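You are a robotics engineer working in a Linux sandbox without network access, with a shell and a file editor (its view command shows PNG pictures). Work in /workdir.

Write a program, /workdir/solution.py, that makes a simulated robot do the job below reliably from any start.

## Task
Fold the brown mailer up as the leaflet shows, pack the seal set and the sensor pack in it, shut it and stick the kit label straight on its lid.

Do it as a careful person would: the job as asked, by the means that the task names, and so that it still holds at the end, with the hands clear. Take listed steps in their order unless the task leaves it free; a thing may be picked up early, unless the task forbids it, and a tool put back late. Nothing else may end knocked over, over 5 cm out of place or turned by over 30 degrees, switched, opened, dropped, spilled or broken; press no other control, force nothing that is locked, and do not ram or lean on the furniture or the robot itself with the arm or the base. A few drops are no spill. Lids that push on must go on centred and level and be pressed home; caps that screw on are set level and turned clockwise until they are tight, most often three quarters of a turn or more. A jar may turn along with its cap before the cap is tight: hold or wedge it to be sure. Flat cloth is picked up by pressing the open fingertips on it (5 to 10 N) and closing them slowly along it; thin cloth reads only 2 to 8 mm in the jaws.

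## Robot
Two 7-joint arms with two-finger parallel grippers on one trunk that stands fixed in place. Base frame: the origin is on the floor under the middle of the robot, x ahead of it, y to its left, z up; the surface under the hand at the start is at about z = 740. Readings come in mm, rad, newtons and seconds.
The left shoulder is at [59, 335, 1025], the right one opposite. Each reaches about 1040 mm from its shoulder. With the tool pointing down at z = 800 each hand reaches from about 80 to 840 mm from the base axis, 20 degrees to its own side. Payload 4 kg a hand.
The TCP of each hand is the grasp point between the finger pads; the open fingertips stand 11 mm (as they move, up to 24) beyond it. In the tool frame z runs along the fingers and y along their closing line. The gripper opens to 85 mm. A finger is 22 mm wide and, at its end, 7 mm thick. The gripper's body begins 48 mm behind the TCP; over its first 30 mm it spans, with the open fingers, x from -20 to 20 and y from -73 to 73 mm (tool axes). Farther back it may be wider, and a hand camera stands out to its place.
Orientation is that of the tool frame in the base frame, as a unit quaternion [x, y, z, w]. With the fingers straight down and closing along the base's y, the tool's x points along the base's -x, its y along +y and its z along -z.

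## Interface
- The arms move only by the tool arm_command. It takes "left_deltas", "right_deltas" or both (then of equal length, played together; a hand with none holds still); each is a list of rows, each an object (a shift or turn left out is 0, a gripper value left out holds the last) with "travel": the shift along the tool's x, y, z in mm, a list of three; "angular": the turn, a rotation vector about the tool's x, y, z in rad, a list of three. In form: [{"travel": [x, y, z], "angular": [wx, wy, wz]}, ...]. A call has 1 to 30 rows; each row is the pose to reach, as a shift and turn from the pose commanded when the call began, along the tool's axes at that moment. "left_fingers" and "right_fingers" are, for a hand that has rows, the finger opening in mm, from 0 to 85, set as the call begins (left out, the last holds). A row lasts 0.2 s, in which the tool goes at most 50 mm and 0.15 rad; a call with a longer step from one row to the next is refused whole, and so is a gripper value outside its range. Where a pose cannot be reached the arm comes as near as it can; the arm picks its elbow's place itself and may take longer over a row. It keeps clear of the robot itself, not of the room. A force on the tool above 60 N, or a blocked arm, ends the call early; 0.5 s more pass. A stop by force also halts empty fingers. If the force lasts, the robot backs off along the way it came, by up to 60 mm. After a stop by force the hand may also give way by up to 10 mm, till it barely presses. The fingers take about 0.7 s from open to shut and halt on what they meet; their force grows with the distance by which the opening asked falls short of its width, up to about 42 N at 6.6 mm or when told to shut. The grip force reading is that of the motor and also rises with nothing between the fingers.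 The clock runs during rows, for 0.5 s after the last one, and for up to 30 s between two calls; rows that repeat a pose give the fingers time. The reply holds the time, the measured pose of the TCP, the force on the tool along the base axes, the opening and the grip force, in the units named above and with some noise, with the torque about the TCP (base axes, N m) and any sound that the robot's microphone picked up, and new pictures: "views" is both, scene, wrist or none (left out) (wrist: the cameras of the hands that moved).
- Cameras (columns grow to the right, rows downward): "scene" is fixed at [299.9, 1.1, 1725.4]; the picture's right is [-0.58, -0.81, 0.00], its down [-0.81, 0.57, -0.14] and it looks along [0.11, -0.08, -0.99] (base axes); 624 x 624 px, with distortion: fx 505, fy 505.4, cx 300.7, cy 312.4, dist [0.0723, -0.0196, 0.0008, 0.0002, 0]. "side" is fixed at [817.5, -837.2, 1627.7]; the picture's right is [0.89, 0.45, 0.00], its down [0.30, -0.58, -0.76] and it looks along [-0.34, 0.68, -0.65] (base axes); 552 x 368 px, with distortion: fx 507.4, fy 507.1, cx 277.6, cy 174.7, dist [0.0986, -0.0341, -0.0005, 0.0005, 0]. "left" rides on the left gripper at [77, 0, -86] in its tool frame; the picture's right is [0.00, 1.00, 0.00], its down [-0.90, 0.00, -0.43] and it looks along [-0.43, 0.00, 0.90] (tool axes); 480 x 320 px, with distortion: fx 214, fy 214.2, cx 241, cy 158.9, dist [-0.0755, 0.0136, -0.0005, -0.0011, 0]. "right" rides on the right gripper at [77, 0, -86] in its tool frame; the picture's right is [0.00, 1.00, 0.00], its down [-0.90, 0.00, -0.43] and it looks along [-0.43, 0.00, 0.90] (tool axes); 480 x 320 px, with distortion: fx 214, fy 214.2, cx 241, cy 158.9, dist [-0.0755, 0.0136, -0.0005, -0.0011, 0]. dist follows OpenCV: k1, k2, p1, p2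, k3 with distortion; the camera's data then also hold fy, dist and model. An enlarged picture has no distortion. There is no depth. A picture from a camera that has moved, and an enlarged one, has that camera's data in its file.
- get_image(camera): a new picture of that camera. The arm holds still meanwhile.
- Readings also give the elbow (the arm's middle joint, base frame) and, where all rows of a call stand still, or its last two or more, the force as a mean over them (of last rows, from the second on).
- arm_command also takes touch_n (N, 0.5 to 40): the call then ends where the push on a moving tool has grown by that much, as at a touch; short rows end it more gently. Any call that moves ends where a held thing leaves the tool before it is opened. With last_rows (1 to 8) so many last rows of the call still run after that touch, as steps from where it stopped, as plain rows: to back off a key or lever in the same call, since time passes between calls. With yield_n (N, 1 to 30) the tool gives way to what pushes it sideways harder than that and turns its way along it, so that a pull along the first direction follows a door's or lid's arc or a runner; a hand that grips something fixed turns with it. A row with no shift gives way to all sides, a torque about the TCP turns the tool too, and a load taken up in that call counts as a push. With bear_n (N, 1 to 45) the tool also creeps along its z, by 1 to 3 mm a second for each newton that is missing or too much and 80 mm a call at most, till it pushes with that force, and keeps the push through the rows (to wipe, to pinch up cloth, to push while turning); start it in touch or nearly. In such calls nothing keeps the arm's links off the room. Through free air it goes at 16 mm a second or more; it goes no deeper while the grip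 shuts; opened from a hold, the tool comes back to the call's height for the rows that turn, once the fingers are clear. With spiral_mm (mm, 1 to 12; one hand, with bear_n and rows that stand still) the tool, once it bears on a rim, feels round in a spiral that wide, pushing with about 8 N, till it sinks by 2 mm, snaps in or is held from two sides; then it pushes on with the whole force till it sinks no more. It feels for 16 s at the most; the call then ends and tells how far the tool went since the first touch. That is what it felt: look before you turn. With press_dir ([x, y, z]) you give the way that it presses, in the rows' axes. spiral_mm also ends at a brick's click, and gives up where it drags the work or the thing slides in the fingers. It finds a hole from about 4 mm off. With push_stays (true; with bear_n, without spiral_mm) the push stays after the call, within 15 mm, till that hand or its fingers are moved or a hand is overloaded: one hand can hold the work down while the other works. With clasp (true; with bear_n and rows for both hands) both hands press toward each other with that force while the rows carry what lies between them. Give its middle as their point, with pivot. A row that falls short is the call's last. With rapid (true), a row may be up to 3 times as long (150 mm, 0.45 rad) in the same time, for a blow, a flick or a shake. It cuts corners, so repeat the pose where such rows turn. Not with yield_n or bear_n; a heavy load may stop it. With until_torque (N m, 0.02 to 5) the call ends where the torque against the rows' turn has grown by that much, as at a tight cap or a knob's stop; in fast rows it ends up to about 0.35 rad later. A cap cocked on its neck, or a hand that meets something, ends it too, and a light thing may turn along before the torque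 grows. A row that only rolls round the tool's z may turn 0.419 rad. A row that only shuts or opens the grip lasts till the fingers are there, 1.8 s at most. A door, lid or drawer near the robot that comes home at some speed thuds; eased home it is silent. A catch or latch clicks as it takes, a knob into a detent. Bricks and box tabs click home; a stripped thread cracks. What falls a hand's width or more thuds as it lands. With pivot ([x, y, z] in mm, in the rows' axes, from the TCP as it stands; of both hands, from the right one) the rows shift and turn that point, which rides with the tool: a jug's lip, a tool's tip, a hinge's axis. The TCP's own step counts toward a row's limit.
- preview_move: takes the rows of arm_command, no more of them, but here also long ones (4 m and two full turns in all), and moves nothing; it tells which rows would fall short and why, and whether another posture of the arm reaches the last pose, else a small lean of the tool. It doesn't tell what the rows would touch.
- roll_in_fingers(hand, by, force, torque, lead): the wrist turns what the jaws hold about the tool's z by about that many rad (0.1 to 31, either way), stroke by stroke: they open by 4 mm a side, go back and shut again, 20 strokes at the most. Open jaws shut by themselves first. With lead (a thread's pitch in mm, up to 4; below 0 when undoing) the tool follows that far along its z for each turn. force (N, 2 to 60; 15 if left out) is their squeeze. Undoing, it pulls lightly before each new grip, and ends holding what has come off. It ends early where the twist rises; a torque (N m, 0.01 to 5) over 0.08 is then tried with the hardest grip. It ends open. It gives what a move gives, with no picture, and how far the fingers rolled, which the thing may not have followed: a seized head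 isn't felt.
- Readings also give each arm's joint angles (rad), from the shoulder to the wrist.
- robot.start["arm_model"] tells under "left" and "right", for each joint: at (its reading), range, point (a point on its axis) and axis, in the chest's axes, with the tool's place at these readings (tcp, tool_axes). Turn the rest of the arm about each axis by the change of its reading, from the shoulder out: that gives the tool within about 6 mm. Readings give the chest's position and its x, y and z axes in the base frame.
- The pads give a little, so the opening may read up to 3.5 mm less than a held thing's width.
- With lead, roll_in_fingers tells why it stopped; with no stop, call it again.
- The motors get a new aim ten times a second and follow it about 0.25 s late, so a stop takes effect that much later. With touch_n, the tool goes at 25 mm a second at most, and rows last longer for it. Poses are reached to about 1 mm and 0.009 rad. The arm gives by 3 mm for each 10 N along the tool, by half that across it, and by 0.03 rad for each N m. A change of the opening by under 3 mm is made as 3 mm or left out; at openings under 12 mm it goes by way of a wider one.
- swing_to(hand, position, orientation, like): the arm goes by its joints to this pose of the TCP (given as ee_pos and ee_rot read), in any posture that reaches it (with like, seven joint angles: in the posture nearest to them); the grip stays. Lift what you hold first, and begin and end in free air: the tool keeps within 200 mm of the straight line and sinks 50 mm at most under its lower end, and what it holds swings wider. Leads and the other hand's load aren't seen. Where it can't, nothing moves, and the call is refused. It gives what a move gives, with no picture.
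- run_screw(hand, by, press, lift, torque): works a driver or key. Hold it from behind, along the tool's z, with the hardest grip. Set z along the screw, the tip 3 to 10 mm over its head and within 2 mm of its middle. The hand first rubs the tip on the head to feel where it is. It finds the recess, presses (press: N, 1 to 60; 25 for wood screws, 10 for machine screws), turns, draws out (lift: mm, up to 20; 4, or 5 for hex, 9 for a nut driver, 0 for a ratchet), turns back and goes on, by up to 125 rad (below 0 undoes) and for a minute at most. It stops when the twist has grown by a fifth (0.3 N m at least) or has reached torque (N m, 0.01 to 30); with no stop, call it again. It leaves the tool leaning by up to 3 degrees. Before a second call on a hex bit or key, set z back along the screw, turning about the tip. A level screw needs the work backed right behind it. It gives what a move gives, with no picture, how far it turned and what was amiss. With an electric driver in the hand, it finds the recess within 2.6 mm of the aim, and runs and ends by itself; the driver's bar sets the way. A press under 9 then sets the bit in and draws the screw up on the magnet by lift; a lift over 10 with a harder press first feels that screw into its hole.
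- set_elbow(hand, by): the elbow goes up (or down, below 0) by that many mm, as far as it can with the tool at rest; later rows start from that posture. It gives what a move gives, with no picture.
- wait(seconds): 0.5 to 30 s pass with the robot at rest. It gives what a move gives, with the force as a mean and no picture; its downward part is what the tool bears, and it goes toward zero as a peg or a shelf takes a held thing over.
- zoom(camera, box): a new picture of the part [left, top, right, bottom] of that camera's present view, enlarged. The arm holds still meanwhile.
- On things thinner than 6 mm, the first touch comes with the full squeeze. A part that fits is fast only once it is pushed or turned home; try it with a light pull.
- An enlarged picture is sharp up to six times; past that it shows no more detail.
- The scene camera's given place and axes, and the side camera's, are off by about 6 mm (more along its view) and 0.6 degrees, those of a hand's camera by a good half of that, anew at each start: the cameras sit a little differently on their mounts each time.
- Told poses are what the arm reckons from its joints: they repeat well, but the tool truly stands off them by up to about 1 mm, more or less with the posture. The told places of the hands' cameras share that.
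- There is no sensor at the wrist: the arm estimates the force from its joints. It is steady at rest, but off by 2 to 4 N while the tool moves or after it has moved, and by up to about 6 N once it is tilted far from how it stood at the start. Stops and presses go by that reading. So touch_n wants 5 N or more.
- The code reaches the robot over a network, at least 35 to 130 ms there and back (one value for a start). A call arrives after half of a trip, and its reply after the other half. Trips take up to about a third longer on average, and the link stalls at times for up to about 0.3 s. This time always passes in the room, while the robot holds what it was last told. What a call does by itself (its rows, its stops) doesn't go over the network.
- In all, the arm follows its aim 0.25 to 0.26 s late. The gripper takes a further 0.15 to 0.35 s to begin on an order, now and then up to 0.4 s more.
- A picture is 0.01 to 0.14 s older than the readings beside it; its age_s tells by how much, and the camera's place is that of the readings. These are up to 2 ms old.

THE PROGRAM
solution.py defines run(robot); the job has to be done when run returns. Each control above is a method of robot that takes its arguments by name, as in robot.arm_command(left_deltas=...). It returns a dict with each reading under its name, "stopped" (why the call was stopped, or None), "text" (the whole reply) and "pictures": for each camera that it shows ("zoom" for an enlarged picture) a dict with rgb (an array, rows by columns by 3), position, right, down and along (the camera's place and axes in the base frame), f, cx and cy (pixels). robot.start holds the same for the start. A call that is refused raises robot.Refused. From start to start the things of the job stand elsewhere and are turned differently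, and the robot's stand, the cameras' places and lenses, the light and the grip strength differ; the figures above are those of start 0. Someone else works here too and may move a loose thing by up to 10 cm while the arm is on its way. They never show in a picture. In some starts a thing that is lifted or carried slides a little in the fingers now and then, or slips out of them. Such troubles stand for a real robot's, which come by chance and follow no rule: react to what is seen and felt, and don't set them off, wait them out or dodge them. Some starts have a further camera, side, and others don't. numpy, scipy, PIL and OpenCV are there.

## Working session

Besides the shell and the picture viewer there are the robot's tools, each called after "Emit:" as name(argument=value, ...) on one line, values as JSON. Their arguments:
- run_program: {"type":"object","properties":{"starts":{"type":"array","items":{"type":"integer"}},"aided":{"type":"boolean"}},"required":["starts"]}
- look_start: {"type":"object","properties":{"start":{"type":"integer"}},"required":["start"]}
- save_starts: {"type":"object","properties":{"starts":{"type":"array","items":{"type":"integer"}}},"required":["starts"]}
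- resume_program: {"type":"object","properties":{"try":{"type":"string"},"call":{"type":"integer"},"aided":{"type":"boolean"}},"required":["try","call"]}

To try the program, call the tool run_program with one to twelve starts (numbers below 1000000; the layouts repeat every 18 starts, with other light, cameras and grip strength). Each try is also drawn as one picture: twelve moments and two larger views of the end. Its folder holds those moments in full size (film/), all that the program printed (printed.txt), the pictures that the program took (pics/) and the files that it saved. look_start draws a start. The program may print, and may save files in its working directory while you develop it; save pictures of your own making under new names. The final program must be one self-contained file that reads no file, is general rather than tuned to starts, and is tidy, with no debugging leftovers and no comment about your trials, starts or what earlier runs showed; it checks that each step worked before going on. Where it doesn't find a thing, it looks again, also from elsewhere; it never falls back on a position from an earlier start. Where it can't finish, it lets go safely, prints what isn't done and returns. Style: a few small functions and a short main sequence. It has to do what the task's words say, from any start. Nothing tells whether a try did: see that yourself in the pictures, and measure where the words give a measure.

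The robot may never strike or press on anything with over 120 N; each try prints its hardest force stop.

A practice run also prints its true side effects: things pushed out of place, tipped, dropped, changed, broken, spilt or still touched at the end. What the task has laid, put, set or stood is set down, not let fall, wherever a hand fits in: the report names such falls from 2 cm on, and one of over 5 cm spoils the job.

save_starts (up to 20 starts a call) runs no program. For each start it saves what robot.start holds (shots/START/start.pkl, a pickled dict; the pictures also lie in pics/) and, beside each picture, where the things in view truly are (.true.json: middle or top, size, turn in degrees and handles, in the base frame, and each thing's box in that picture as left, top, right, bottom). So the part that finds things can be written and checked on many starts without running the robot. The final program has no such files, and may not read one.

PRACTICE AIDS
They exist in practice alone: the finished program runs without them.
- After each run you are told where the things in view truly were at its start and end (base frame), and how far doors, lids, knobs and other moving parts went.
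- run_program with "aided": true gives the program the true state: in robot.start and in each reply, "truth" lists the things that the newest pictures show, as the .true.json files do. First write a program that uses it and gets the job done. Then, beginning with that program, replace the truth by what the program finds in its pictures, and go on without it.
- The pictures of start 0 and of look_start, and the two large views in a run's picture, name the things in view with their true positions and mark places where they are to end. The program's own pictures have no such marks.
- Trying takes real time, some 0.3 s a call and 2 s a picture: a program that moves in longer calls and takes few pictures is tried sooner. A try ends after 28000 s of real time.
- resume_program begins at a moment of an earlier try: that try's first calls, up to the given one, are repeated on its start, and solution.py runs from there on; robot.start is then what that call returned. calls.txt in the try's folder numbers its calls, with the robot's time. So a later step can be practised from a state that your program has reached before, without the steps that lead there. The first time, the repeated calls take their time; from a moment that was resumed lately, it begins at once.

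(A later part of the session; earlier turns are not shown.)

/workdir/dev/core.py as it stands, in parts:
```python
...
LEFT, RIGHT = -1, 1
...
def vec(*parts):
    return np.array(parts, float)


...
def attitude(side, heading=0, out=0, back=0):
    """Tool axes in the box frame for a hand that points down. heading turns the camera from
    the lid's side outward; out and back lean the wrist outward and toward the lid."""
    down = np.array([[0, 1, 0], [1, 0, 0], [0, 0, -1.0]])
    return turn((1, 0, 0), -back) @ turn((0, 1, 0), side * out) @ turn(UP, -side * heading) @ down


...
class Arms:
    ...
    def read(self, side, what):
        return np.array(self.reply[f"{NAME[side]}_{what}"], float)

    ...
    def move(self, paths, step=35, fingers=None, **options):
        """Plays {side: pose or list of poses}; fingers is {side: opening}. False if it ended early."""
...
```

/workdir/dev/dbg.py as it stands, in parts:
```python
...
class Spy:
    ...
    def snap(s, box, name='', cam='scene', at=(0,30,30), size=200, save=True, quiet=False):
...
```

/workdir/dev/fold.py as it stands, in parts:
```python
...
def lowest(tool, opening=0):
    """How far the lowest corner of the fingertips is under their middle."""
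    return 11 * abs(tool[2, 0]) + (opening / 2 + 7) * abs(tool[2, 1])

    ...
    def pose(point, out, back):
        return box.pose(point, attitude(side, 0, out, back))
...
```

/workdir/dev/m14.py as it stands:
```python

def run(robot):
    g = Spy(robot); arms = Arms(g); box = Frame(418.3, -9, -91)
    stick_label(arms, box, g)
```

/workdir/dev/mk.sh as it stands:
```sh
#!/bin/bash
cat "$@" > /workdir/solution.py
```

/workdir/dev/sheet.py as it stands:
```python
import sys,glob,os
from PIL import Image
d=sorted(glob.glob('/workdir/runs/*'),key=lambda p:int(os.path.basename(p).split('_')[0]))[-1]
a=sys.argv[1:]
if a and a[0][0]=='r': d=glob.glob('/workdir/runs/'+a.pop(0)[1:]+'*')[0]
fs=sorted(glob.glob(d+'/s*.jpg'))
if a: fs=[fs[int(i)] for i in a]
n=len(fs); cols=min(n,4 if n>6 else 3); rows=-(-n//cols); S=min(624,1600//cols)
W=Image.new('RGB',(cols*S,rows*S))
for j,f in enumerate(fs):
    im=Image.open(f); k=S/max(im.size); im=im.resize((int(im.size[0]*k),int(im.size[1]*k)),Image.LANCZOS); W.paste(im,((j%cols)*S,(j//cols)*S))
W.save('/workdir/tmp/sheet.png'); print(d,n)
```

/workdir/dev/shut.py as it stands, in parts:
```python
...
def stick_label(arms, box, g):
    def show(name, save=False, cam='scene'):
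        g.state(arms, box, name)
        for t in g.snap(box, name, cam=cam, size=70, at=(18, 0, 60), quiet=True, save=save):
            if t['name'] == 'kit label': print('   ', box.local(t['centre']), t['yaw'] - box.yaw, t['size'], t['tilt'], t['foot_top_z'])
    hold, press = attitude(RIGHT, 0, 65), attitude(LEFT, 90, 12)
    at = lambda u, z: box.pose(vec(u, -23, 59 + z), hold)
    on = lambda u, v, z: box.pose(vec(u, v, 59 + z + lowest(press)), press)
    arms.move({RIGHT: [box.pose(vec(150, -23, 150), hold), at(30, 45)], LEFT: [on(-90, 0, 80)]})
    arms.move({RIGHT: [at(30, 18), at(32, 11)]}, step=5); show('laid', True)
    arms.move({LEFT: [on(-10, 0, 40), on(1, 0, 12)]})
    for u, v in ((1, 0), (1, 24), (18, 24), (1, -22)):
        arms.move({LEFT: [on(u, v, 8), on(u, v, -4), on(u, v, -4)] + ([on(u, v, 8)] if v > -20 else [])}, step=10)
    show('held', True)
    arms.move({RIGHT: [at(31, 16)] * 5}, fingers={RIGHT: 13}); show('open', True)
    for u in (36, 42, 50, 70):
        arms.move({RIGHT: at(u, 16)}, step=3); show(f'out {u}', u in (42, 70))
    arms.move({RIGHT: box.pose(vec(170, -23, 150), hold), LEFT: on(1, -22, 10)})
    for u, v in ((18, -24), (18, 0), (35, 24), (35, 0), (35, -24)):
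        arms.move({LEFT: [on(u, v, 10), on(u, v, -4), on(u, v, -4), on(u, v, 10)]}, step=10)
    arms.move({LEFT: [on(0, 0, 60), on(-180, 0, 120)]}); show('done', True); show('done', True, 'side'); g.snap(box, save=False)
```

Emit:
resume_program(try="034_start15", call=322, aided=true)

```text
start 15: the program ran to its end; ended at 485 s after 31 calls; force stops 0; side effects: sk label is still touched; picture: runs/035_start15/film.png
truly, at the start (base frame, mm): brown mailer middle [472.0, -23.0, 741.0], turned -107.0 degrees; seal set middle [433.0, 320.0, 748.0], turned -65.0 degrees; brown mailer inside top [476.0, -24.0, 743.0], turned -107.0 degrees; sensor pack middle [667.0, 178.0, 748.0], turned 58.0 degrees; kit label middle [580.0, -322.0, 815.0], turned -102.0 degrees; brown mailer right back ear middle [517.0, -148.0, 741.0], turned to 0.0 degrees (shut 90.0, open 0.0); brown mailer right lid wing middle [597.0, -161.0, 741.0], turned to 0.0 degrees (shut 90.0, open 0.0); brown mailer right outer wall middle [439.0, -135.0, 741.0], turned to -0.0 degrees (shut 90.0, open 0.0); brown mailer right wall top middle [430.0, -165.0, 741.0], turned to -0.0 degrees (shut 90.0, open 0.0); brown mailer right inner wall middle [421.0, -195.0, 741.0], turned to -0.0 degrees (shut 90.0, open 0.0); brown mailer back wall middle [549.0, -45.0, 741.0], turned to -0.0 degrees (shut 90.0, open 0.0); brown mailer lid middle [624.0, -68.0, 741.0], turned to -0.0 degrees (shut 90.0, open 0.0); brown mailer right front ear middle [367.0, -103.0, 741.0], turned to -0.0 degrees (shut 90.0, open 0.0); label dispenser middle [663.0, -340.0, 797.0], turned -102.0 degrees; brown mailer tuck flap middle [696.0, -89.0, 741.0], turned to -0.0 degrees (shut 90.0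, open 0.0); brown mailer front wall middle [396.0, 0.0, 741.0], turned to 0.0 degrees (shut 90.0, open 0.0)
truly, at the end (base frame, mm): brown mailer middle [418.0, -9.0, 741.0], turned -91.0 degrees; brown mailer inside top [422.0, -9.0, 743.0], turned -91.0 degrees; kit label middle [414.0, -171.0, 876.0], turned -91.0 degrees; brown mailer right wall top middle [417.0, -94.0, 799.0], turned to 78.6 degrees (shut 90.0, open 0.0); brown mailer right outer wall middle [417.0, -98.0, 770.0], turned to 89.6 degrees (shut 90.0, open 0.0); brown mailer right front ear middle [387.0, -94.0, 769.0], turned to 89.5 degrees (shut 90.0, open 0.0); brown mailer right inner wall middle [417.0, -91.0, 772.0], turned to 100.6 degrees (shut 90.0, open 0.0); brown mailer right lid wing middle [418.0, -82.0, 776.0], turned to 103.0 degrees (shut 90.0, open 0.0); brown mailer right back ear middle [445.0, -95.0, 768.0], turned to 89.5 degrees (shut 90.0, open 0.0); brown mailer left wall top middle [420.0, 76.0, 799.0], turned to 81.0 degrees (shut 90.0, open 0.0); brown mailer left outer wall middle [420.0, 79.0, 770.0], turned to 89.6 degrees (shut 90.0, open 0.0); brown mailer left inner wall middle [420.0, 72.0, 772.0], turned to 98.2 degrees (shut 90.0, open 0.0); brown mailer left lid wing middle [421.0, 63.0, 776.0], turned to 103.1 degrees (shut 90.0, open 0.0); brown mailer left front ear middle [391.0, 77.0, 769.0], turned to 89.4 degrees (shut 90.0, open 0.0); brown mailer lid middle [419.0, -9.0, 796.0], turned to 91.5 degrees (shut 90.0, open 0.0); brown mailer front wall middle [367.0, -8.0, 770.0], turned to 89.3 degrees (shut 90.0, open 0.0)
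truly, parts that move: brown mailer right back ear turns from 90 (shut) to 0 (open) degrees: 0 at the start, 0 to 89.5 on the way, 89.5 at the end; brown mailer right lid wing turns from 90 (shut) to 0 (open) degrees: 0 at the start, -0.1 to 172 on the way, 103 at the end; brown mailer right outer wall turns from 90 (shut) to 0 (open) degrees: -0 at the start, -0 to 89.6 on the way, 89.6 at the end; brown mailer right wall top turns from 90 (shut) to 0 (open) degrees: -0 at the start, -0 to 78.9 on the way, 78.6 at the end; brown mailer right inner wall turns from 90 (shut) to 0 (open) degrees: -0 at the start, -0 to 100.6 on the way, 100.6 at the end; brown mailer back wall turns from 90 (shut) to 0 (open) degrees: -0 at the start, -0 to 91.3 on the way, 91.2 at the end; brown mailer lid turns from 90 (shut) to 0 (open) degrees: -0 at the start, -0 to 91.5 on the way, 91.5 at the end; brown mailer right front ear turns from 90 (shut) to 0 (open) degrees: -0 at the start, -0 to 89.5 on the way, 89.5 at the end
laid #2 t=453 L[-90.4  -0.2 141.1] F[-1.2  0.1 -0.1] w0 j7=-1.7 R[ 31.8 -22.3  70. ] F[-2.1  2.9  0.7] w0 j7=1.6
    [20.  0. 67.] 0.0 [52.0, 72.0, 0.0] 23 [797.0, 816.0]
held #9 t=463 L[  0.6 -22.4  58.4] F[ 0.3 -0.9  3.4] w0 j7=-1.8 R[ 31.7 -22.5  70.3] F[-3.   3.1  0.5] w0 j7=1.6
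    [20. -1. 67.] 0.0 [52.0, 72.0, 0.0] 25 [797.0, 816.0]
open #11 t=465 L[  0.6 -22.4  58.4] F[ 0.3 -0.9  3.5] w0 j7=-1.8 R[ 30.3 -22.9  74.4] F[-1.7  1.7  0.9] w13 j7=1.6
    [21.  -0.9 66. ] 0.0 [52.0, 72.0, 0.0] 20 [797.0, 816.0]
out 36 #13 t=466 L[  0.6 -22.4  58.4] F[ 0.2 -0.9  3.4] w0 j7=-1.8 R[ 35.1 -22.1  74.9] F[-1.4  1.6  1.2] w13 j7=1.6
    [26.   0.2 66. ] 0.0 [52.0, 72.0, 0.0] 18 [797.0, 816.0]
out 42 #15 t=467 L[  0.6 -22.4  58.4] F[ 0.2 -0.8  3.2] w0 j7=-1.8 R[ 41.7 -21.8  75. ] F[-2.2  1.6  1.2] w13 j7=1.6
    [32.   0.3 67. ] 0.0 [52.0, 72.0, 0.0] 18 [797.0, 816.0]
out 50 #17 t=468 L[  0.6 -22.4  58.4] F[ 0.2 -0.8  3.4] w0 j7=-1.8 R[ 49.5 -21.9  74.8] F[-2.7  1.2  1.2] w13 j7=1.6
    [40.   0.4 66. ] 0.0 [52.0, 72.0, 0.0] 18 [797.0, 816.0]
out 70 #19 t=470 L[  0.6 -22.4  58.4] F[ 0.1 -0.9  3.5] w0 j7=-1.8 R[ 69.  -22.4  75.4] F[-2.7  0.9  2.9] w13 j7=1.5
    [60.  -0.3 67. ] 0.0 [52.0, 72.0, 0.0] 19 [797.0, 816.0]
done #27 t=485 L[-180.8   -0.3  181.4] F[ 0.  -0.3 -0.9] w0 j7=-1.5 R[169.2 -23.2 149. ] F[-1.4  1.9 -0.3] w13 j7=1.2
    [162.1  -1.5 136. ] 0.0 [52.0, 72.0, 0.0] 37 [860.0, 892.0]
done #28 t=485 L[-180.8   -0.3  181.4] F[ 0.  -0.3 -0.9] w0 j7=-1.5 R[169.2 -23.2 149. ] F[-1.4  1.9 -0.3] w13 j7=1.2
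    [162.1  -1.5 136. ] 0.0 [52.0, 72.0, 0.0] 37 [860.0, 892.0]
  [6 ] base[ 0.  -0.3  1. ] dyaw0 tilt0 lid=92 lfe=89 rfe=90 lbe=90 rbe=90 lO=90 lT=81 lI=98 rO=90 rT=79 rI=101 lW=103 rW=103
```

```bash
cd /workdir; python3 dev/sheet.py 0 1 2 3 4 5
```

```text
/workdir/runs/035_start15 6
```

View /workdir/tmp/sheet.png

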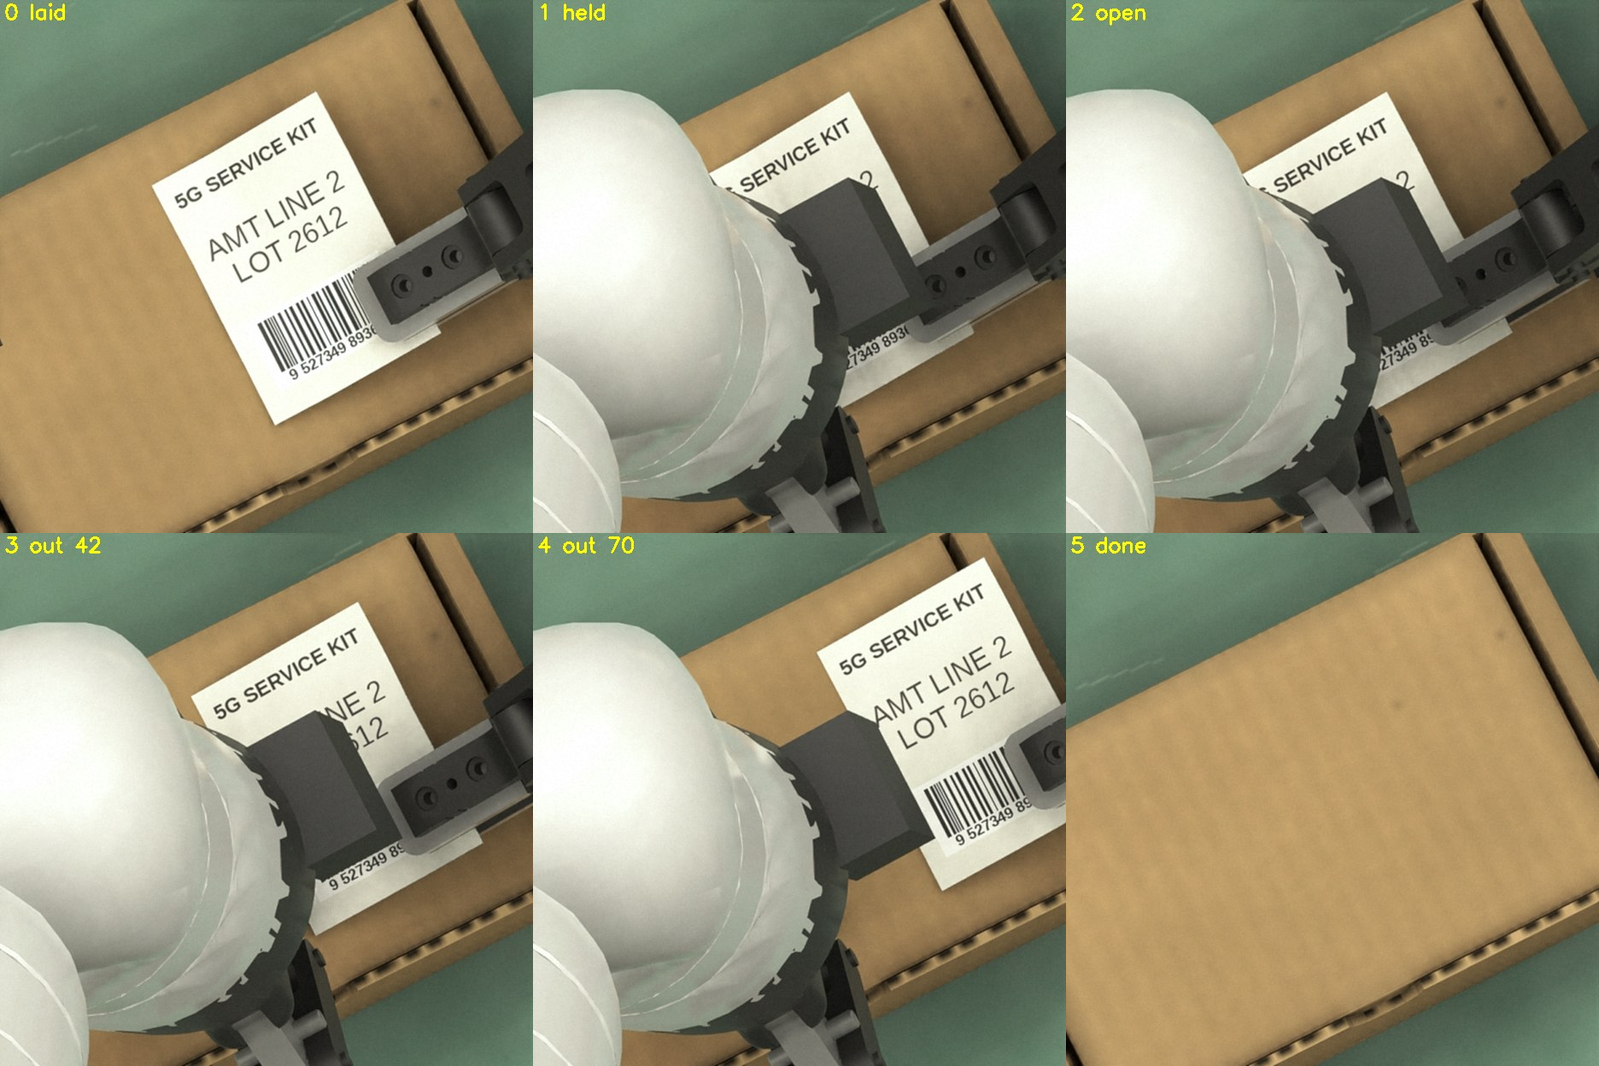

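```bash
cd /workdir/dev; python3 - <<'E'
s=open('shut.py').read()
s=s.replace("attitude(RIGHT, 0, 65), attitude(LEFT, 90, 12)","attitude(RIGHT, 0, 65), attitude(LEFT, 90, 0)")
s=s.replace("box.pose(vec(u, -23, 59 + z), hold)","box.pose(vec(u, -23, 57 + z), hold)").replace("vec(u, v, 59 + z + lowest(press))","vec(u, v, 57.5 + z)")
s=s.replace("on(1, 0, 12)]})","on(3, 0, 14)]})").replace("((1, 0), (1, 24), (18, 24), (1, -22))","((3, 0), (3, 26), (24, 26), (3, -24))")
s=s.replace("on(u, v, 8), on(u, v, -4), on(u, v, -4)] + ([on(u, v, 8)]","on(u, v, 14), on(u, v, -5), on(u, v, -5), on(u, v, -5)] + ([on(u, v, 14)]").replace("on(1, -22, 10)","on(3, -24, 14)")
s=s.replace("""if v > -20 else [])}, step=10)
    show('held', True)""","""if v > -20 else [])}, step=10); show('press')""")
s=s.replace("((18, -24), (18, 0), (35, 24), (35, 0), (35, -24))","((18, -24), (18, 0), (33, 26), (33, 0), (33, -26))").replace("[on(u, v, 10), on(u, v, -4), on(u, v, -4), on(u, v, 10)]","[on(u, v, 14), on(u, v, -5), on(u, v, -5), on(u, v, 14)]")
open('shut.py','w').write(s)
E
./mk.sh core.py dbg.py fold.py shut.py m14.py
```

```text
(no output)
```

Emit:
resume_program(try="034_start15", call=322, aided=true)

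```text
start 15: the program ran to its end; ended at 487 s after 34 calls; force stops 0; side effects: none; picture: runs/036_start15/film.png
truly, at the start (base frame, mm): brown mailer middle [472.0, -23.0, 741.0], turned -107.0 degrees; seal set middle [433.0, 320.0, 748.0], turned -65.0 degrees; brown mailer inside top [476.0, -24.0, 743.0], turned -107.0 degrees; sensor pack middle [667.0, 178.0, 748.0], turned 58.0 degrees; kit label middle [580.0, -322.0, 815.0], turned -102.0 degrees; brown mailer right back ear middle [517.0, -148.0, 741.0], turned to 0.0 degrees (shut 90.0, open 0.0); brown mailer right lid wing middle [597.0, -161.0, 741.0], turned to 0.0 degrees (shut 90.0, open 0.0); brown mailer right outer wall middle [439.0, -135.0, 741.0], turned to -0.0 degrees (shut 90.0, open 0.0); brown mailer right wall top middle [430.0, -165.0, 741.0], turned to -0.0 degrees (shut 90.0, open 0.0); brown mailer right inner wall middle [421.0, -195.0, 741.0], turned to -0.0 degrees (shut 90.0, open 0.0); brown mailer back wall middle [549.0, -45.0, 741.0], turned to -0.0 degrees (shut 90.0, open 0.0); brown mailer lid middle [624.0, -68.0, 741.0], turned to -0.0 degrees (shut 90.0, open 0.0); brown mailer right front ear middle [367.0, -103.0, 741.0], turned to -0.0 degrees (shut 90.0, open 0.0); label dispenser middle [663.0, -340.0, 797.0], turned -102.0 degrees; brown mailer tuck flap middle [696.0, -89.0, 741.0], turned to -0.0 degrees (shut 90.0, open 0.0); brown mailer front wall middle [396.0, 0.0, 741.0], turned to 0.0 degrees (shut 90.0, open 0.0)
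truly, at the end (base frame, mm): brown mailer middle [421.0, -10.0, 741.0], turned -93.0 degrees; kit label middle [416.0, -30.0, 798.0], turned -86.0 degrees; brown mailer right wall top middle [417.0, -96.0, 799.0], turned to 78.4 degrees (shut 90.0, open 0.0); brown mailer right outer wall middle [417.0, -99.0, 770.0], turned to 89.6 degrees (shut 90.0, open 0.0); brown mailer right front ear middle [388.0, -94.0, 769.0], turned to 89.5 degrees (shut 90.0, open 0.0); brown mailer right inner wall middle [417.0, -92.0, 772.0], turned to 100.7 degrees (shut 90.0, open 0.0); brown mailer left wall top middle [425.0, 75.0, 799.0], turned to 80.9 degrees (shut 90.0, open 0.0); brown mailer right lid wing middle [419.0, -83.0, 776.0], turned to 102.9 degrees (shut 90.0, open 0.0); brown mailer left outer wall middle [425.0, 78.0, 770.0], turned to 89.6 degrees (shut 90.0, open 0.0); brown mailer left inner wall middle [424.0, 71.0, 772.0], turned to 98.3 degrees (shut 90.0, open 0.0); brown mailer left lid wing middle [425.0, 62.0, 776.0], turned to 103.1 degrees (shut 90.0, open 0.0); brown mailer left front ear middle [395.0, 76.0, 769.0], turned to 89.4 degrees (shut 90.0, open 0.0); brown mailer lid middle [421.0, -10.0, 796.0], turned to 91.5 degrees (shut 90.0, open 0.0); brown mailer front wall middle [369.0, -8.0, 770.0], turned to 89.3 degrees (shut 90.0, open 0.0); brown mailer tuck flap middle [372.0, -8.0, 769.0], turned to 88.0 degrees (shut 90.0, open 0.0); brown mailer back wall middle [472.0, -13.0, 770.0], turned to 91.2 degrees (shut 90.0, open 0.0)
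truly, parts that move: brown mailer right back ear turns from 90 (shut) to 0 (open) degrees: 0 at the start, 0 to 0 on the way, 0 at the end; brown mailer right lid wing turns from 90 (shut) to 0 (open) degrees: 0 at the start, 0 to 103 on the way, 102.9 at the end; brown mailer right outer wall turns from 90 (shut) to 0 (open) degrees: -0 at the start, -0 to 89.6 on the way, 89.6 at the end; brown mailer right wall top turns from 90 (shut) to 0 (open) degrees: -0 at the start, -0 to 78.6 on the way, 78.4 at the end; brown mailer right inner wall turns from 90 (shut) to 0 (open) degrees: -0 at the start, -0 to 100.7 on the way, 100.7 at the end; brown mailer back wall turns from 90 (shut) to 0 (open) degrees: -0 at the start, -0 to 91.2 on the way, 91.2 at the end; brown mailer lid turns from 90 (shut) to 0 (open) degrees: -0 at the start, -0 to 91.5 on the way, 91.5 at the end; brown mailer right front ear turns from 90 (shut) to 0 (open) degrees: -0 at the start, -0 to 89.5 on the way, 89.5 at the end
laid #2 t=454 L[-90.2  -0.3 136.8] F[-1.   0.1 -0.2] w0 j7=-2.0 R[ 31.2 -22.3  68.7] F[-1.9  2.8  3.5] w0 j7=1.6
    [20.  0. 66.] -1.0 [52.0, 72.0, 0.0] 16 [797.0, 814.0]
press #6 t=457 L[ 2.  -0.4 71.2] F[-0.3 -1.3 -0.6] w0 j7=-2.1 R[ 31.3 -22.3  68.6] F[-1.9  3.2  3.9] w0 j7=1.6
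    [19. -1. 68.] -1.0 [52.0, 72.0, 0.0] 32 [797.0, 818.0]
press #8 t=460 L[ 2.3 25.8 70.7] F[-0.6  0.2  0.2] w0 j7=-2.1 R[ 31.4 -22.4  68.5] F[-1.6  3.   4.2] w0 j7=1.6
    [20. -1. 68.] -1.0 [52.0, 72.0, 0.0] 32 [797.0, 818.0]
press #10 t=462 L[22.9 25.4 70.6] F[-0.7  0.2 -0.7] w0 j7=-2.1 R[ 31.5 -22.1  68.3] F[-1.8  4.1  3.6] w0 j7=1.6
    [19. -1. 68.] -1.0 [52.0, 72.0, 0.0] 21 [799.0, 817.0]
press #12 t=465 L[  2.9 -23.   57.3] F[-1.5 -0.6  8.6] w0 j7=-2.1 R[ 31.  -24.   68.8] F[-1.  -0.3  3.3] w0 j7=1.6
    [18.1 -3.  68. ] 1.0 [52.0, 72.0, 0.0] 32 [797.0, 819.0]
open #14 t=466 L[  3.1 -23.   56.5] F[-0.1 -0.1  6.8] w0 j7=-2.1 R[ 29.5 -22.5  74.2] F[-2.   0.3  3.9] w12 j7=1.6
    [18.1 -3.  66. ] 5.0 [52.0, 72.0, 0.0] 6 [796.0, 817.0]
out 36 #16 t=467 L[  3.1 -23.   56.5] F[-0.1 -0.1  6.9] w0 j7=-2.1 R[ 35.2 -22.3  72.8] F[-2.5  1.  -0.7] w13 j7=1.6
    [18.1 -3.  64. ] 5.0 [52.0, 72.0, 0.0] 6 [796.0, 813.0]
out 42 #18 t=468 L[  3.2 -23.   56.5] F[-0.3 -0.1  7.5] w0 j7=-2.1 R[ 41.8 -21.7  73. ] F[-2.3  0.7 -0.5] w13 j7=1.6
    [19.1 -3.  62. ] 5.0 [52.0, 72.0, 0.0] 3 [796.0, 808.0]
out 50 #20 t=470 L[  3.2 -23.   56.5] F[-0.4 -0.2  7.5] w0 j7=-2.1 R[ 49.7 -22.9  72.7] F[-2.7  1.2  0.7] w13 j7=1.6
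    [20.1 -3.  58. ] 5.0 [52.0, 72.0, 0.0] 3 [796.0, 800.0]
out 70 #22 t=472 L[  3.2 -23.   56.5] F[-0.2 -0.   7.3] w0 j7=-2.1 R[ 69.6 -22.6  73.2] F[-2.7  1.8  3.8] w13 j7=1.5
    [20.1 -3.  58. ] 5.0 [52.0, 72.0, 0.0] 3 [796.0, 800.0]
done #30 t=486 L[-180.6   -0.2  177.9] F[-0.1  0.5 -1.9] w0 j7=-1.8 R[169.5 -23.  149.6] F[-1.7  1.5  0.8] w13 j7=1.2
    [21.  -1.9 58. ] 5.0 [52.0, 72.0, 0.0] 3 [796.0, 800.0]
done #31 t=486 L[-180.6   -0.2  177.9] F[-0.1  0.5 -1.9] w0 j7=-1.8 R[169.5 -23.  149.6] F[-1.7  1.5  0.8] w13 j7=1.2
    [21.  -1.9 58. ] 5.0 [52.0, 72.0, 0.0] 3 [796.0, 800.0]
  [5 ] base[1.  2.7 1. ] dyaw-2 tilt0 F=89 B=91 lid=92 tuck=88 lfe=89 rfe=90 lO=90 lT=81 lI=98 rO=90 rT=78 rI=101 lW=103 rW=103
```

```bash
cd /workdir; python3 dev/sheet.py 0 1 2 3 4 5
```

```text
/workdir/runs/036_start15 6
```

View /workdir/tmp/sheet.png

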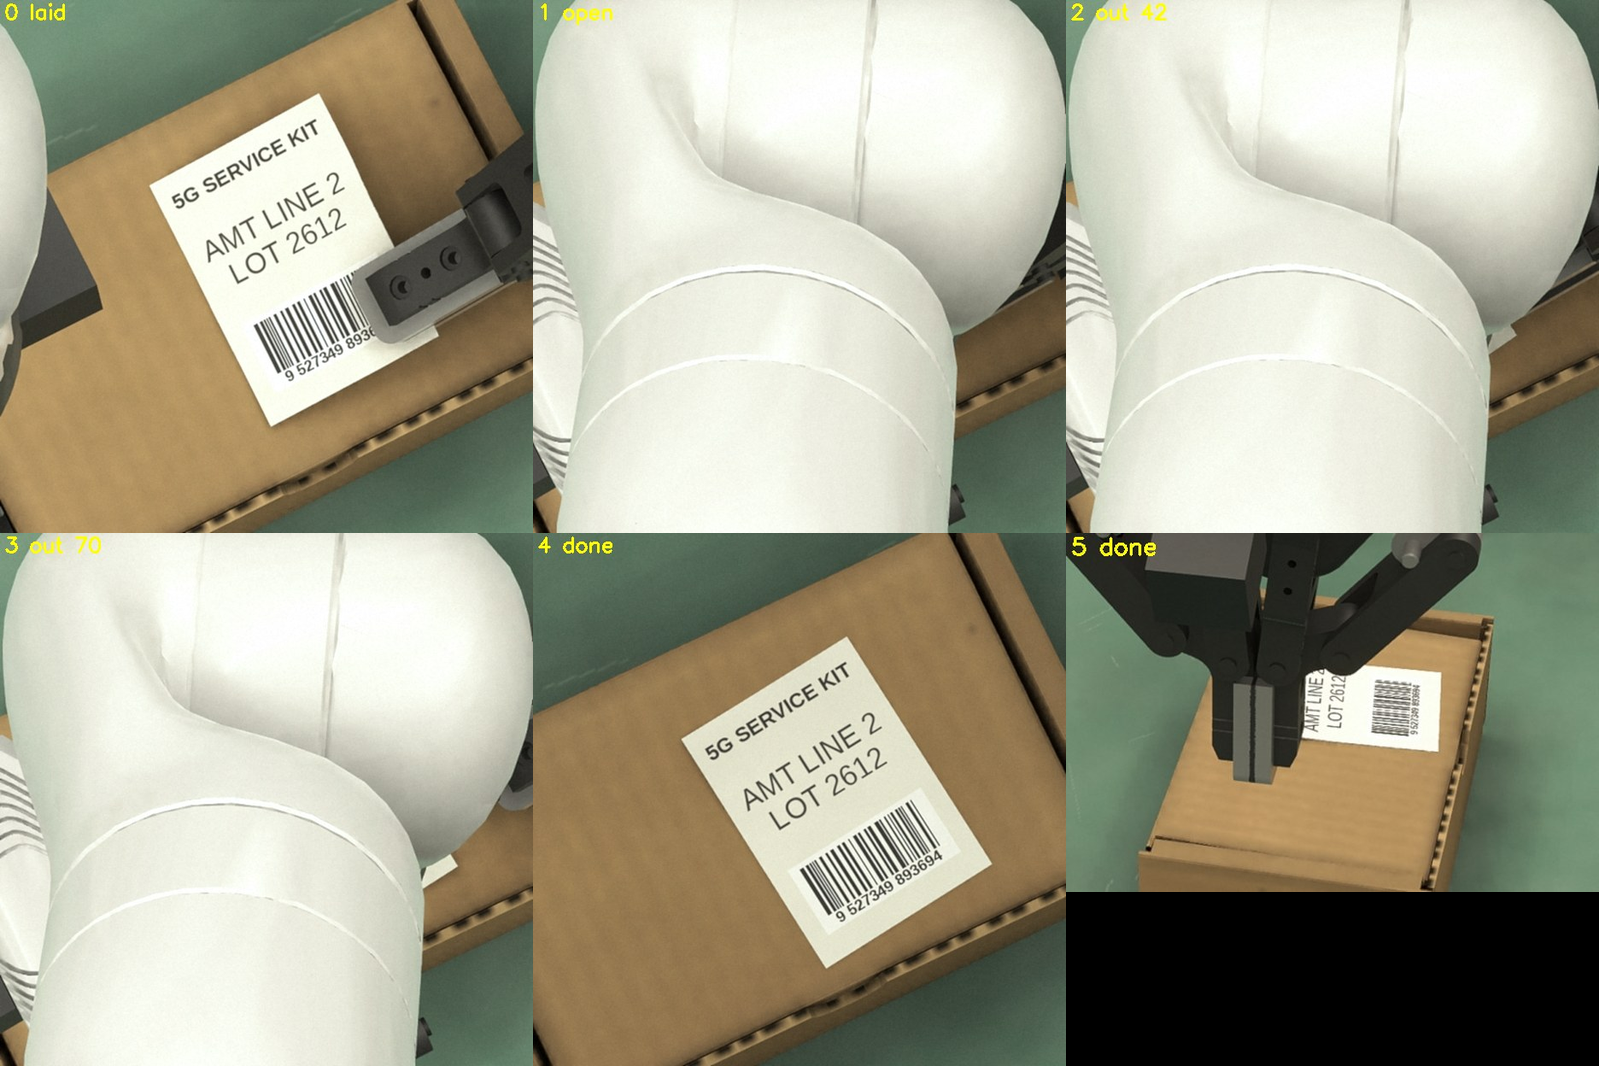

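```bash
cd /workdir/dev; python3 - <<'E'
s=open('shut.py').read()
i=s.index("    hold, press = attitude(RIGHT, 0, 65)")
s=s[:i]+'''    hold, press = attitude(RIGHT, 0, 65), attitude(LEFT, 90, 0, -1.5)
    at = lambda u, z: box.pose(vec(u, -23, 57 + z), hold)
    on = lambda u, v, z, opening=0: box.pose(vec(u, v, 57.5 + v / 40 + z), press, opening)
    arms.move({RIGHT: [box.pose(vec(150, -23, 150), hold), at(30, 45)], LEFT: [on(-90, 0, 80)]}, fingers={LEFT: 44})
    arms.move({RIGHT: [at(30, 19), at(31, 13)], LEFT: on(-4, 0, 25, 44)}, step=8); show('laid')
    arms.move({LEFT: [on(-4, 0, 3, 44), on(-4, 0, -7, 44)]}, step=5); show('held')
    arms.move({RIGHT: [at(31, 17)] * 5}, fingers={RIGHT: 13}); show('open')
    for u in (42, 65):
        arms.move({RIGHT: at(u, 17)}, step=4); show(f'out {u}')
    arms.move({RIGHT: box.pose(vec(220, -23, 170), hold), LEFT: [on(-4, 0, 10, 44)] * 2}); show('free')
    arms.move({LEFT: [on(0, 0, 15)] * 3}, fingers={LEFT: 0})
    for u in (2, 18, 34):
        arms.move({LEFT: [on(u, v, z) for v in (0, 14, 28, -14, -28) for z in (8, 8, -5, -5, -5, 8, 8)]}); show('pat')
    arms.move({LEFT: [on(0, 0, 60), on(-220, 0, 120)]}); show('done', True); g.snap(box, save=False)
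'''
open('shut.py','w').write(s)
E
./mk.sh core.py dbg.py fold.py shut.py m14.py
```

```text
(no output)
```

Emit:
resume_program(try="034_start15", call=322, aided=true)

```text
start 15: the program ran to its end; ended at 493 s after 28 calls; force stops 0; side effects: none; picture: runs/037_start15/film.png
truly, at the start (base frame, mm): brown mailer middle [472.0, -23.0, 741.0], turned -107.0 degrees; seal set middle [433.0, 320.0, 748.0], turned -65.0 degrees; brown mailer inside top [476.0, -24.0, 743.0], turned -107.0 degrees; sensor pack middle [667.0, 178.0, 748.0], turned 58.0 degrees; kit label middle [580.0, -322.0, 815.0], turned -102.0 degrees; brown mailer right back ear middle [517.0, -148.0, 741.0], turned to 0.0 degrees (shut 90.0, open 0.0); brown mailer right lid wing middle [597.0, -161.0, 741.0], turned to 0.0 degrees (shut 90.0, open 0.0); brown mailer right outer wall middle [439.0, -135.0, 741.0], turned to -0.0 degrees (shut 90.0, open 0.0); brown mailer right wall top middle [430.0, -165.0, 741.0], turned to -0.0 degrees (shut 90.0, open 0.0); brown mailer right inner wall middle [421.0, -195.0, 741.0], turned to -0.0 degrees (shut 90.0, open 0.0); brown mailer back wall middle [549.0, -45.0, 741.0], turned to -0.0 degrees (shut 90.0, open 0.0); brown mailer lid middle [624.0, -68.0, 741.0], turned to -0.0 degrees (shut 90.0, open 0.0); brown mailer right front ear middle [367.0, -103.0, 741.0], turned to -0.0 degrees (shut 90.0, open 0.0); label dispenser middle [663.0, -340.0, 797.0], turned -102.0 degrees; brown mailer tuck flap middle [696.0, -89.0, 741.0], turned to -0.0 degrees (shut 90.0, open 0.0); brown mailer front wall middle [396.0, 0.0, 741.0], turned to 0.0 degrees (shut 90.0, open 0.0)
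truly, at the end (base frame, mm): brown mailer middle [422.0, -12.0, 741.0], turned -91.0 degrees; kit label middle [422.0, -33.0, 798.0], turned -90.0 degrees; brown mailer right wall top middle [420.0, -97.0, 799.0], turned to 77.8 degrees (shut 90.0, open 0.0); brown mailer left wall top middle [423.0, 74.0, 799.0], turned to 80.7 degrees (shut 90.0, open 0.0); brown mailer right outer wall middle [420.0, -100.0, 770.0], turned to 89.6 degrees (shut 90.0, open 0.0); brown mailer right front ear middle [391.0, -96.0, 769.0], turned to 89.5 degrees (shut 90.0, open 0.0); brown mailer left outer wall middle [423.0, 77.0, 770.0], turned to 89.6 degrees (shut 90.0, open 0.0); brown mailer right inner wall middle [420.0, -93.0, 772.0], turned to 101.4 degrees (shut 90.0, open 0.0); brown mailer left inner wall middle [423.0, 70.0, 772.0], turned to 98.5 degrees (shut 90.0, open 0.0); brown mailer left front ear middle [393.0, 74.0, 769.0], turned to 89.4 degrees (shut 90.0, open 0.0); brown mailer right lid wing middle [422.0, -84.0, 776.0], turned to 103.0 degrees (shut 90.0, open 0.0); brown mailer left lid wing middle [424.0, 61.0, 776.0], turned to 103.1 degrees (shut 90.0, open 0.0); brown mailer lid middle [422.0, -12.0, 796.0], turned to 91.5 degrees (shut 90.0, open 0.0); brown mailer front wall middle [370.0, -11.0, 770.0], turned to 89.3 degrees (shut 90.0, open 0.0); brown mailer tuck flap middle [373.0, -11.0, 769.0], turned to 88.0 degrees (shut 90.0, open 0.0); brown mailer back wall middle [472.0, -12.0, 770.0], turned to 91.2 degrees (shut 90.0, open 0.0)
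truly, parts that move: brown mailer right back ear turns from 90 (shut) to 0 (open) degrees: 0 at the start, 0 to 0 on the way, 0 at the end; brown mailer right lid wing turns from 90 (shut) to 0 (open) degrees: 0 at the start, 0 to 103 on the way, 103 at the end; brown mailer right outer wall turns from 90 (shut) to 0 (open) degrees: -0 at the start, -0 to 89.6 on the way, 89.6 at the end; brown mailer right wall top turns from 90 (shut) to 0 (open) degrees: -0 at the start, -0 to 78.6 on the way, 77.8 at the end; brown mailer right inner wall turns from 90 (shut) to 0 (open) degrees: -0 at the start, -0 to 101.4 on the way, 101.4 at the end; brown mailer back wall turns from 90 (shut) to 0 (open) degrees: -0 at the start, -0 to 91.2 on the way, 91.2 at the end; brown mailer lid turns from 90 (shut) to 0 (open) degrees: -0 at the start, -0 to 91.5 on the way, 91.5 at the end; brown mailer right front ear turns from 90 (shut) to 0 (open) degrees: -0 at the start, -0 to 89.5 on the way, 89.5 at the end
laid #2 t=454 L[-4.5 -0.5 81.6] F[-0.3 -0.9  0. ] w44 j7=-2.1 R[ 30.3 -22.2  70.5] F[-2.   2.5  0.7] w0 j7=1.6
    [19.  0. 67.] -1.0 [52.0, 72.0, 0.0] 19 [797.0, 816.0]
held #5 t=457 L[-3.5  1.7 57.9] F[-3.  -2.4 16.5] w41 j7=-2.1 R[ 30.1 -22.2  70.4] F[-2.4  2.7 -0.3] w0 j7=1.6
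    [19.  0. 69.] -1.0 [52.0, 72.0, 0.0] 40 [797.0, 822.0]
open #7 t=459 L[-3.   2.1 57.7] F[-1.9 -1.3 14.8] w41 j7=-2.1 R[ 30.9 -23.   74.1] F[-1.6  2.4  0.6] w13 j7=1.6
    [20.  0. 67.] -1.0 [52.0, 72.0, 0.0] 33 [796.0, 818.0]
out 42 #9 t=460 L[-2.9  2.2 57.6] F[-1.6 -1.4 14.6] w41 j7=-2.1 R[ 41.6 -22.5  73.9] F[-0.2  1.6  1.1] w13 j7=1.6
    [22.   0.1 62. ] 1.0 [52.0, 72.0, 0.0] 4 [796.0, 809.0]
out 65 #11 t=462 L[-2.8  2.2 57.7] F[-1.6 -1.4 14.7] w41 j7=-2.1 R[ 64.1 -22.7  74.7] F[-3.3  2.9  0.6] w13 j7=1.6
    [22.   0.1 58. ] 1.0 [52.0, 72.0, 0.0] 3 [796.0, 800.0]
   !#13 stopped in row 3 (left hand): the held thing left the tool; the commanded pose is now the measured one
free #14 t=464 L[-4.1 -0.7 67.9] F[-0.2 -0.7  0. ] w44 j7=-2.1 R[219.6 -23.4 169.6] F[-0.8  0.8 -0.2] w13 j7=1.2
    [22.   0.1 58. ] 1.0 [52.0, 72.0, 0.0] 3 [796.0, 800.0]
pat #18 t=474 L[  2.  -28.3  64.8] F[ 0.7 -0.3  0.4] w0 j7=-2.1 R[219.8 -23.4 169.6] F[-0.8  1.2  0.5] w13 j7=1.2
    [23.   1.1 58. ] 1.0 [52.0, 72.0, 0.0] 3 [796.0, 800.0]
pat #21 t=482 L[ 17.5 -28.5  64.7] F[-0.   0.3  0. ] w0 j7=-2.2 R[219.8 -23.4 169.6] F[-0.4  1.3  0.9] w13 j7=1.2
    [24.   2.1 58. ] 1.0 [52.0, 72.0, 0.0] 3 [796.0, 800.0]
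pat #24 t=491 L[ 33.7 -28.2  64.2] F[-0.   0.6 -1.1] w0 j7=-2.2 R[219.8 -23.4 169.6] F[0.1 1.7 0.9] w13 j7=1.2
    [23.9  4.1 58. ] 1.0 [52.0, 72.0, 0.0] 3 [796.0, 800.0]
done #26 t=493 L[-220.5   -0.7  177.5] F[-0.2 -0.5 -0.3] w0 j7=-1.7 R[219.7 -23.4 169.6] F[-0.1  1.4  0.8] w13 j7=1.2
    [23.9  4.1 58. ] 1.0 [52.0, 72.0, 0.0] 3 [796.0, 800.0]
  [0 ] base[2.9 3.8 1. ] dyaw0 tilt0 F=89 B=91 lid=92 tuck=88 lfe=89 rfe=90 lO=90 lT=81 lI=98 rO=90 rT=78 rI=101 lW=103 rW=103
```

```bash
cd /workdir
cat tmp/top.py; python3 -c "
from PIL import Image; print(Image.open('tmp/top.png').size)"
```

```text
import pickle,numpy as np,cv2
def proj(c,P):
    d=P-c['position']; z=d@c['along']; x=(d@c['right'])/z; y=(d@c['down'])/z
    k1,k2,p1,p2,k3=c['dist']; r2=x*x+y*y; s=1+k1*r2+k2*r2*r2
    return c['f']*(x*s+2*p1*x*y+p2*(r2+2*x*x))+c['cx'], c['fy']*(y*s+p1*(r2+2*y*y)+2*p2*x*y)+c['cy']
ims=[]
for i in range(18):
    c=pickle.load(open(f'shots/{i}/start.pkl','rb'))['pictures']['scene']
    Y,X=np.meshgrid(np.arange(600,-600,-3.),np.arange(950,150,-3.))
    x,y=proj(c,np.dstack([X,Y,X*0+740]))
    r=cv2.remap(c['rgb'][...,::-1].copy(),x.astype('f4'),y.astype('f4'),cv2.INTER_LINEAR)
    for xx in (300,500,700): cv2.line(r,(0,(950-xx)//3),(400,(950-xx)//3),(0,255,255),1)
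    for yy in (-300,0,300): cv2.line(r,((600-yy)//3,0),((600-yy)//3,300),(0,255,255),1)
    cv2.putText(r,str(i),(3,20),0,.7,(0,0,255),2); ims.append(r)
ims+= [ims[0]*0]*2
cv2.imwrite('tmp/top.png',np.vstack([np.hstack(ims[k*4:k*4+4]) for k in range(5)]))
(1600, 1335)
```

View /workdir/tmp/top.png

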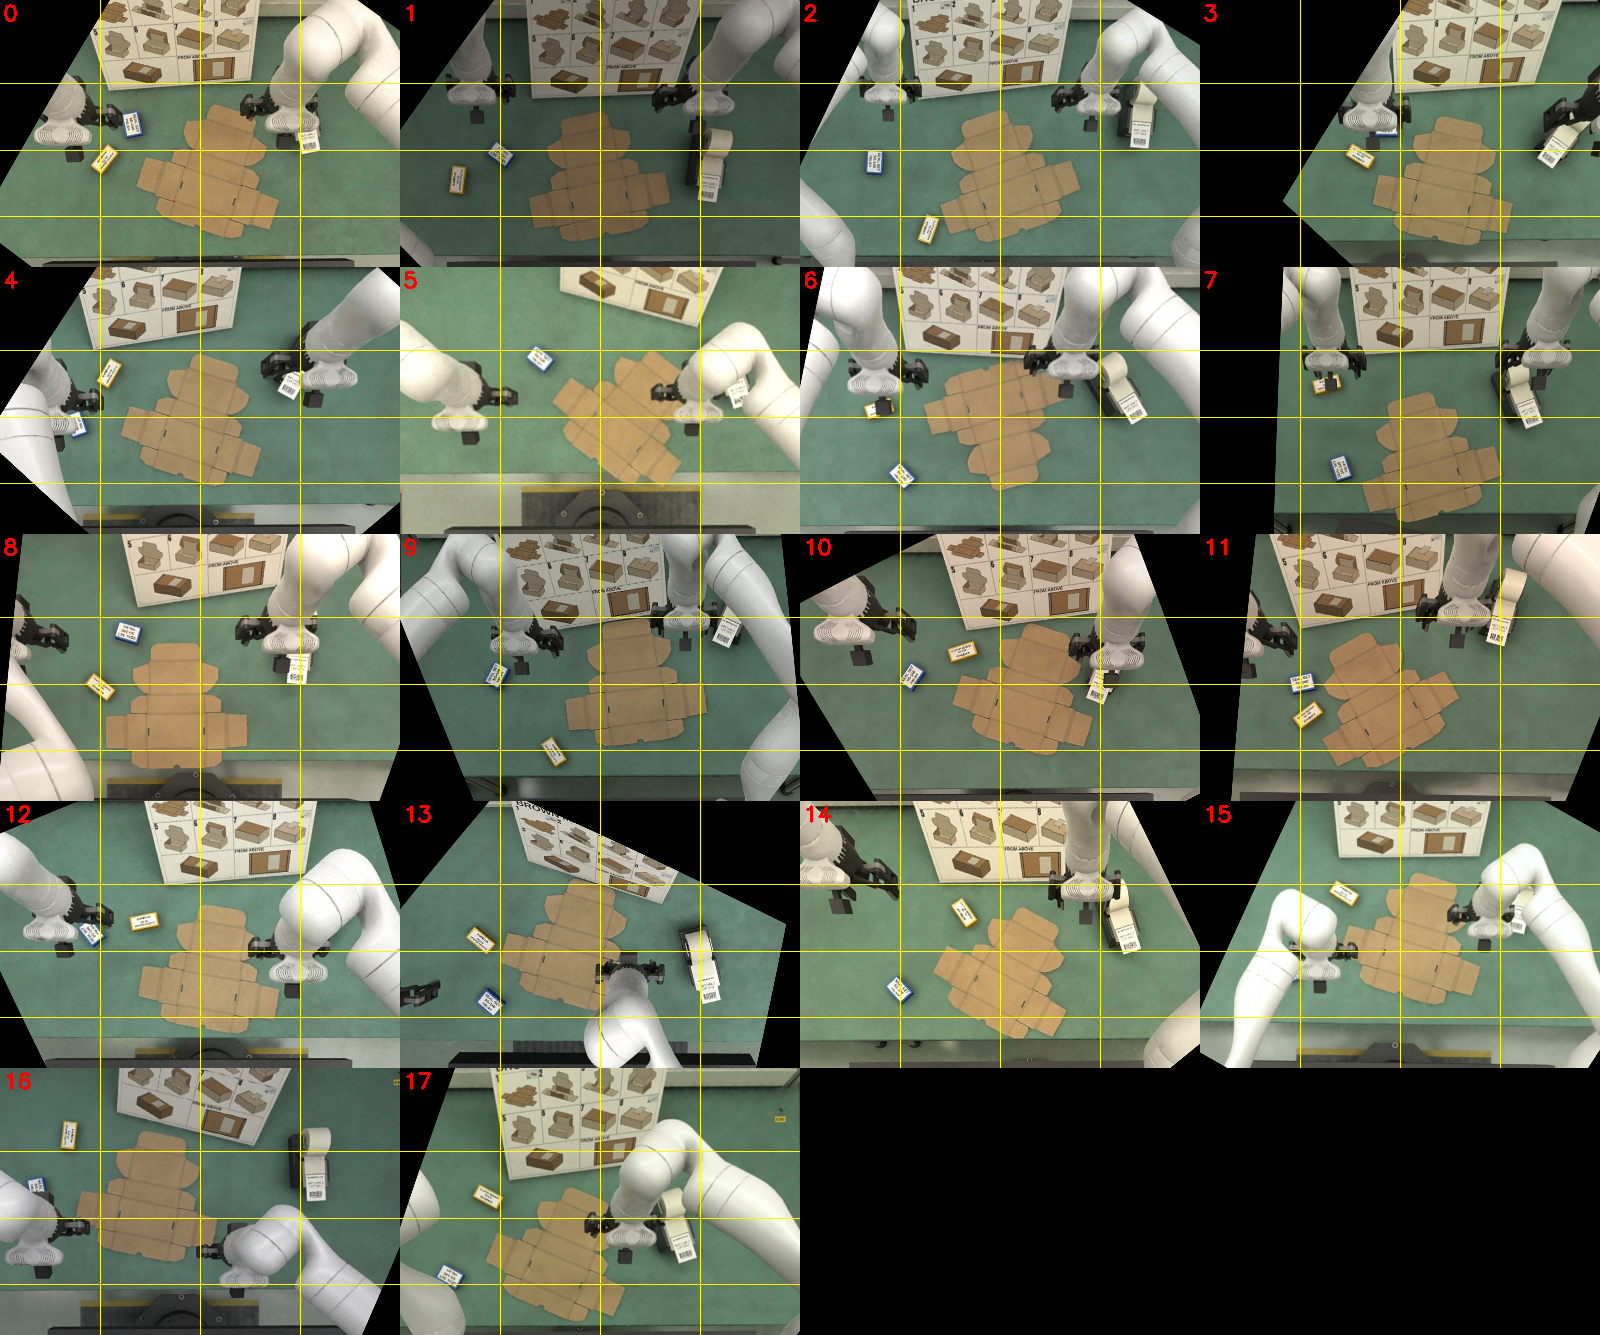

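Emit:
save_starts(starts=[18,19,20,21,22,23,24,25,26,27,28,29,30,31,32,33,34,35])

```text
shots/18: start.pkl, pics/000_scene.true.json, pics/000_right.true.json, pics/000_left.true.json, pics/000_side.true.json
shots/19: start.pkl, pics/000_scene.true.json, pics/000_right.true.json, pics/000_left.true.json, pics/000_side.true.json
shots/20: start.pkl, pics/000_scene.true.json, pics/000_right.true.json, pics/000_left.true.json, pics/000_side.true.json
shots/21: start.pkl, pics/000_scene.true.json, pics/000_right.true.json, pics/000_left.true.json, pics/000_side.true.json
shots/22: start.pkl, pics/000_scene.true.json, pics/000_right.true.json, pics/000_left.true.json, pics/000_side.true.json
shots/23: start.pkl, pics/000_scene.true.json, pics/000_right.true.json, pics/000_left.true.json, pics/000_side.true.json
shots/24: start.pkl, pics/000_scene.true.json, pics/000_right.true.json, pics/000_left.true.json, pics/000_side.true.json
shots/25: start.pkl, pics/000_scene.true.json, pics/000_right.true.json, pics/000_left.true.json, pics/000_side.true.json
shots/26: start.pkl, pics/000_scene.true.json, pics/000_right.true.json, pics/000_left.true.json, pics/000_side.true.json
shots/27: start.pkl, pics/000_scene.true.json, pics/000_right.true.json, pics/000_left.true.json, pics/000_side.true.json
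shots/28: start.pkl, pics/000_scene.true.json, pics/000_right.true.json, pics/000_left.true.json, pics/000_side.true.json
shots/29: start.pkl, pics/000_scene.true.json, pics/000_right.true.json, pics/000_left.true.json, pics/000_side.true.json
shots/30: start.pkl, pics/000_scene.true.json, pics/000_right.true.json, pics/000_left.true.json, pics/000_side.true.json
shots/31: start.pkl, pics/000_scene.true.json, pics/000_right.true.json, pics/000_left.true.json, pics/000_side.true.json
shots/32: start.pkl, pics/000_scene.true.json, pics/000_right.true.json, pics/000_left.true.json, pics/000_side.true.json
shots/33: start.pkl, pics/000_scene.true.json, pics/000_right.true.json, pics/000_left.true.json, pics/000_side.true.json
shots/34: start.pkl, pics/000_scene.true.json, pics/000_right.true.json, pics/000_left.true.json, pics/000_side.true.json
shots/35: start.pkl, pics/000_scene.true.json, pics/000_right.true.json, pics/000_left.true.json, pics/000_side.true.json
```

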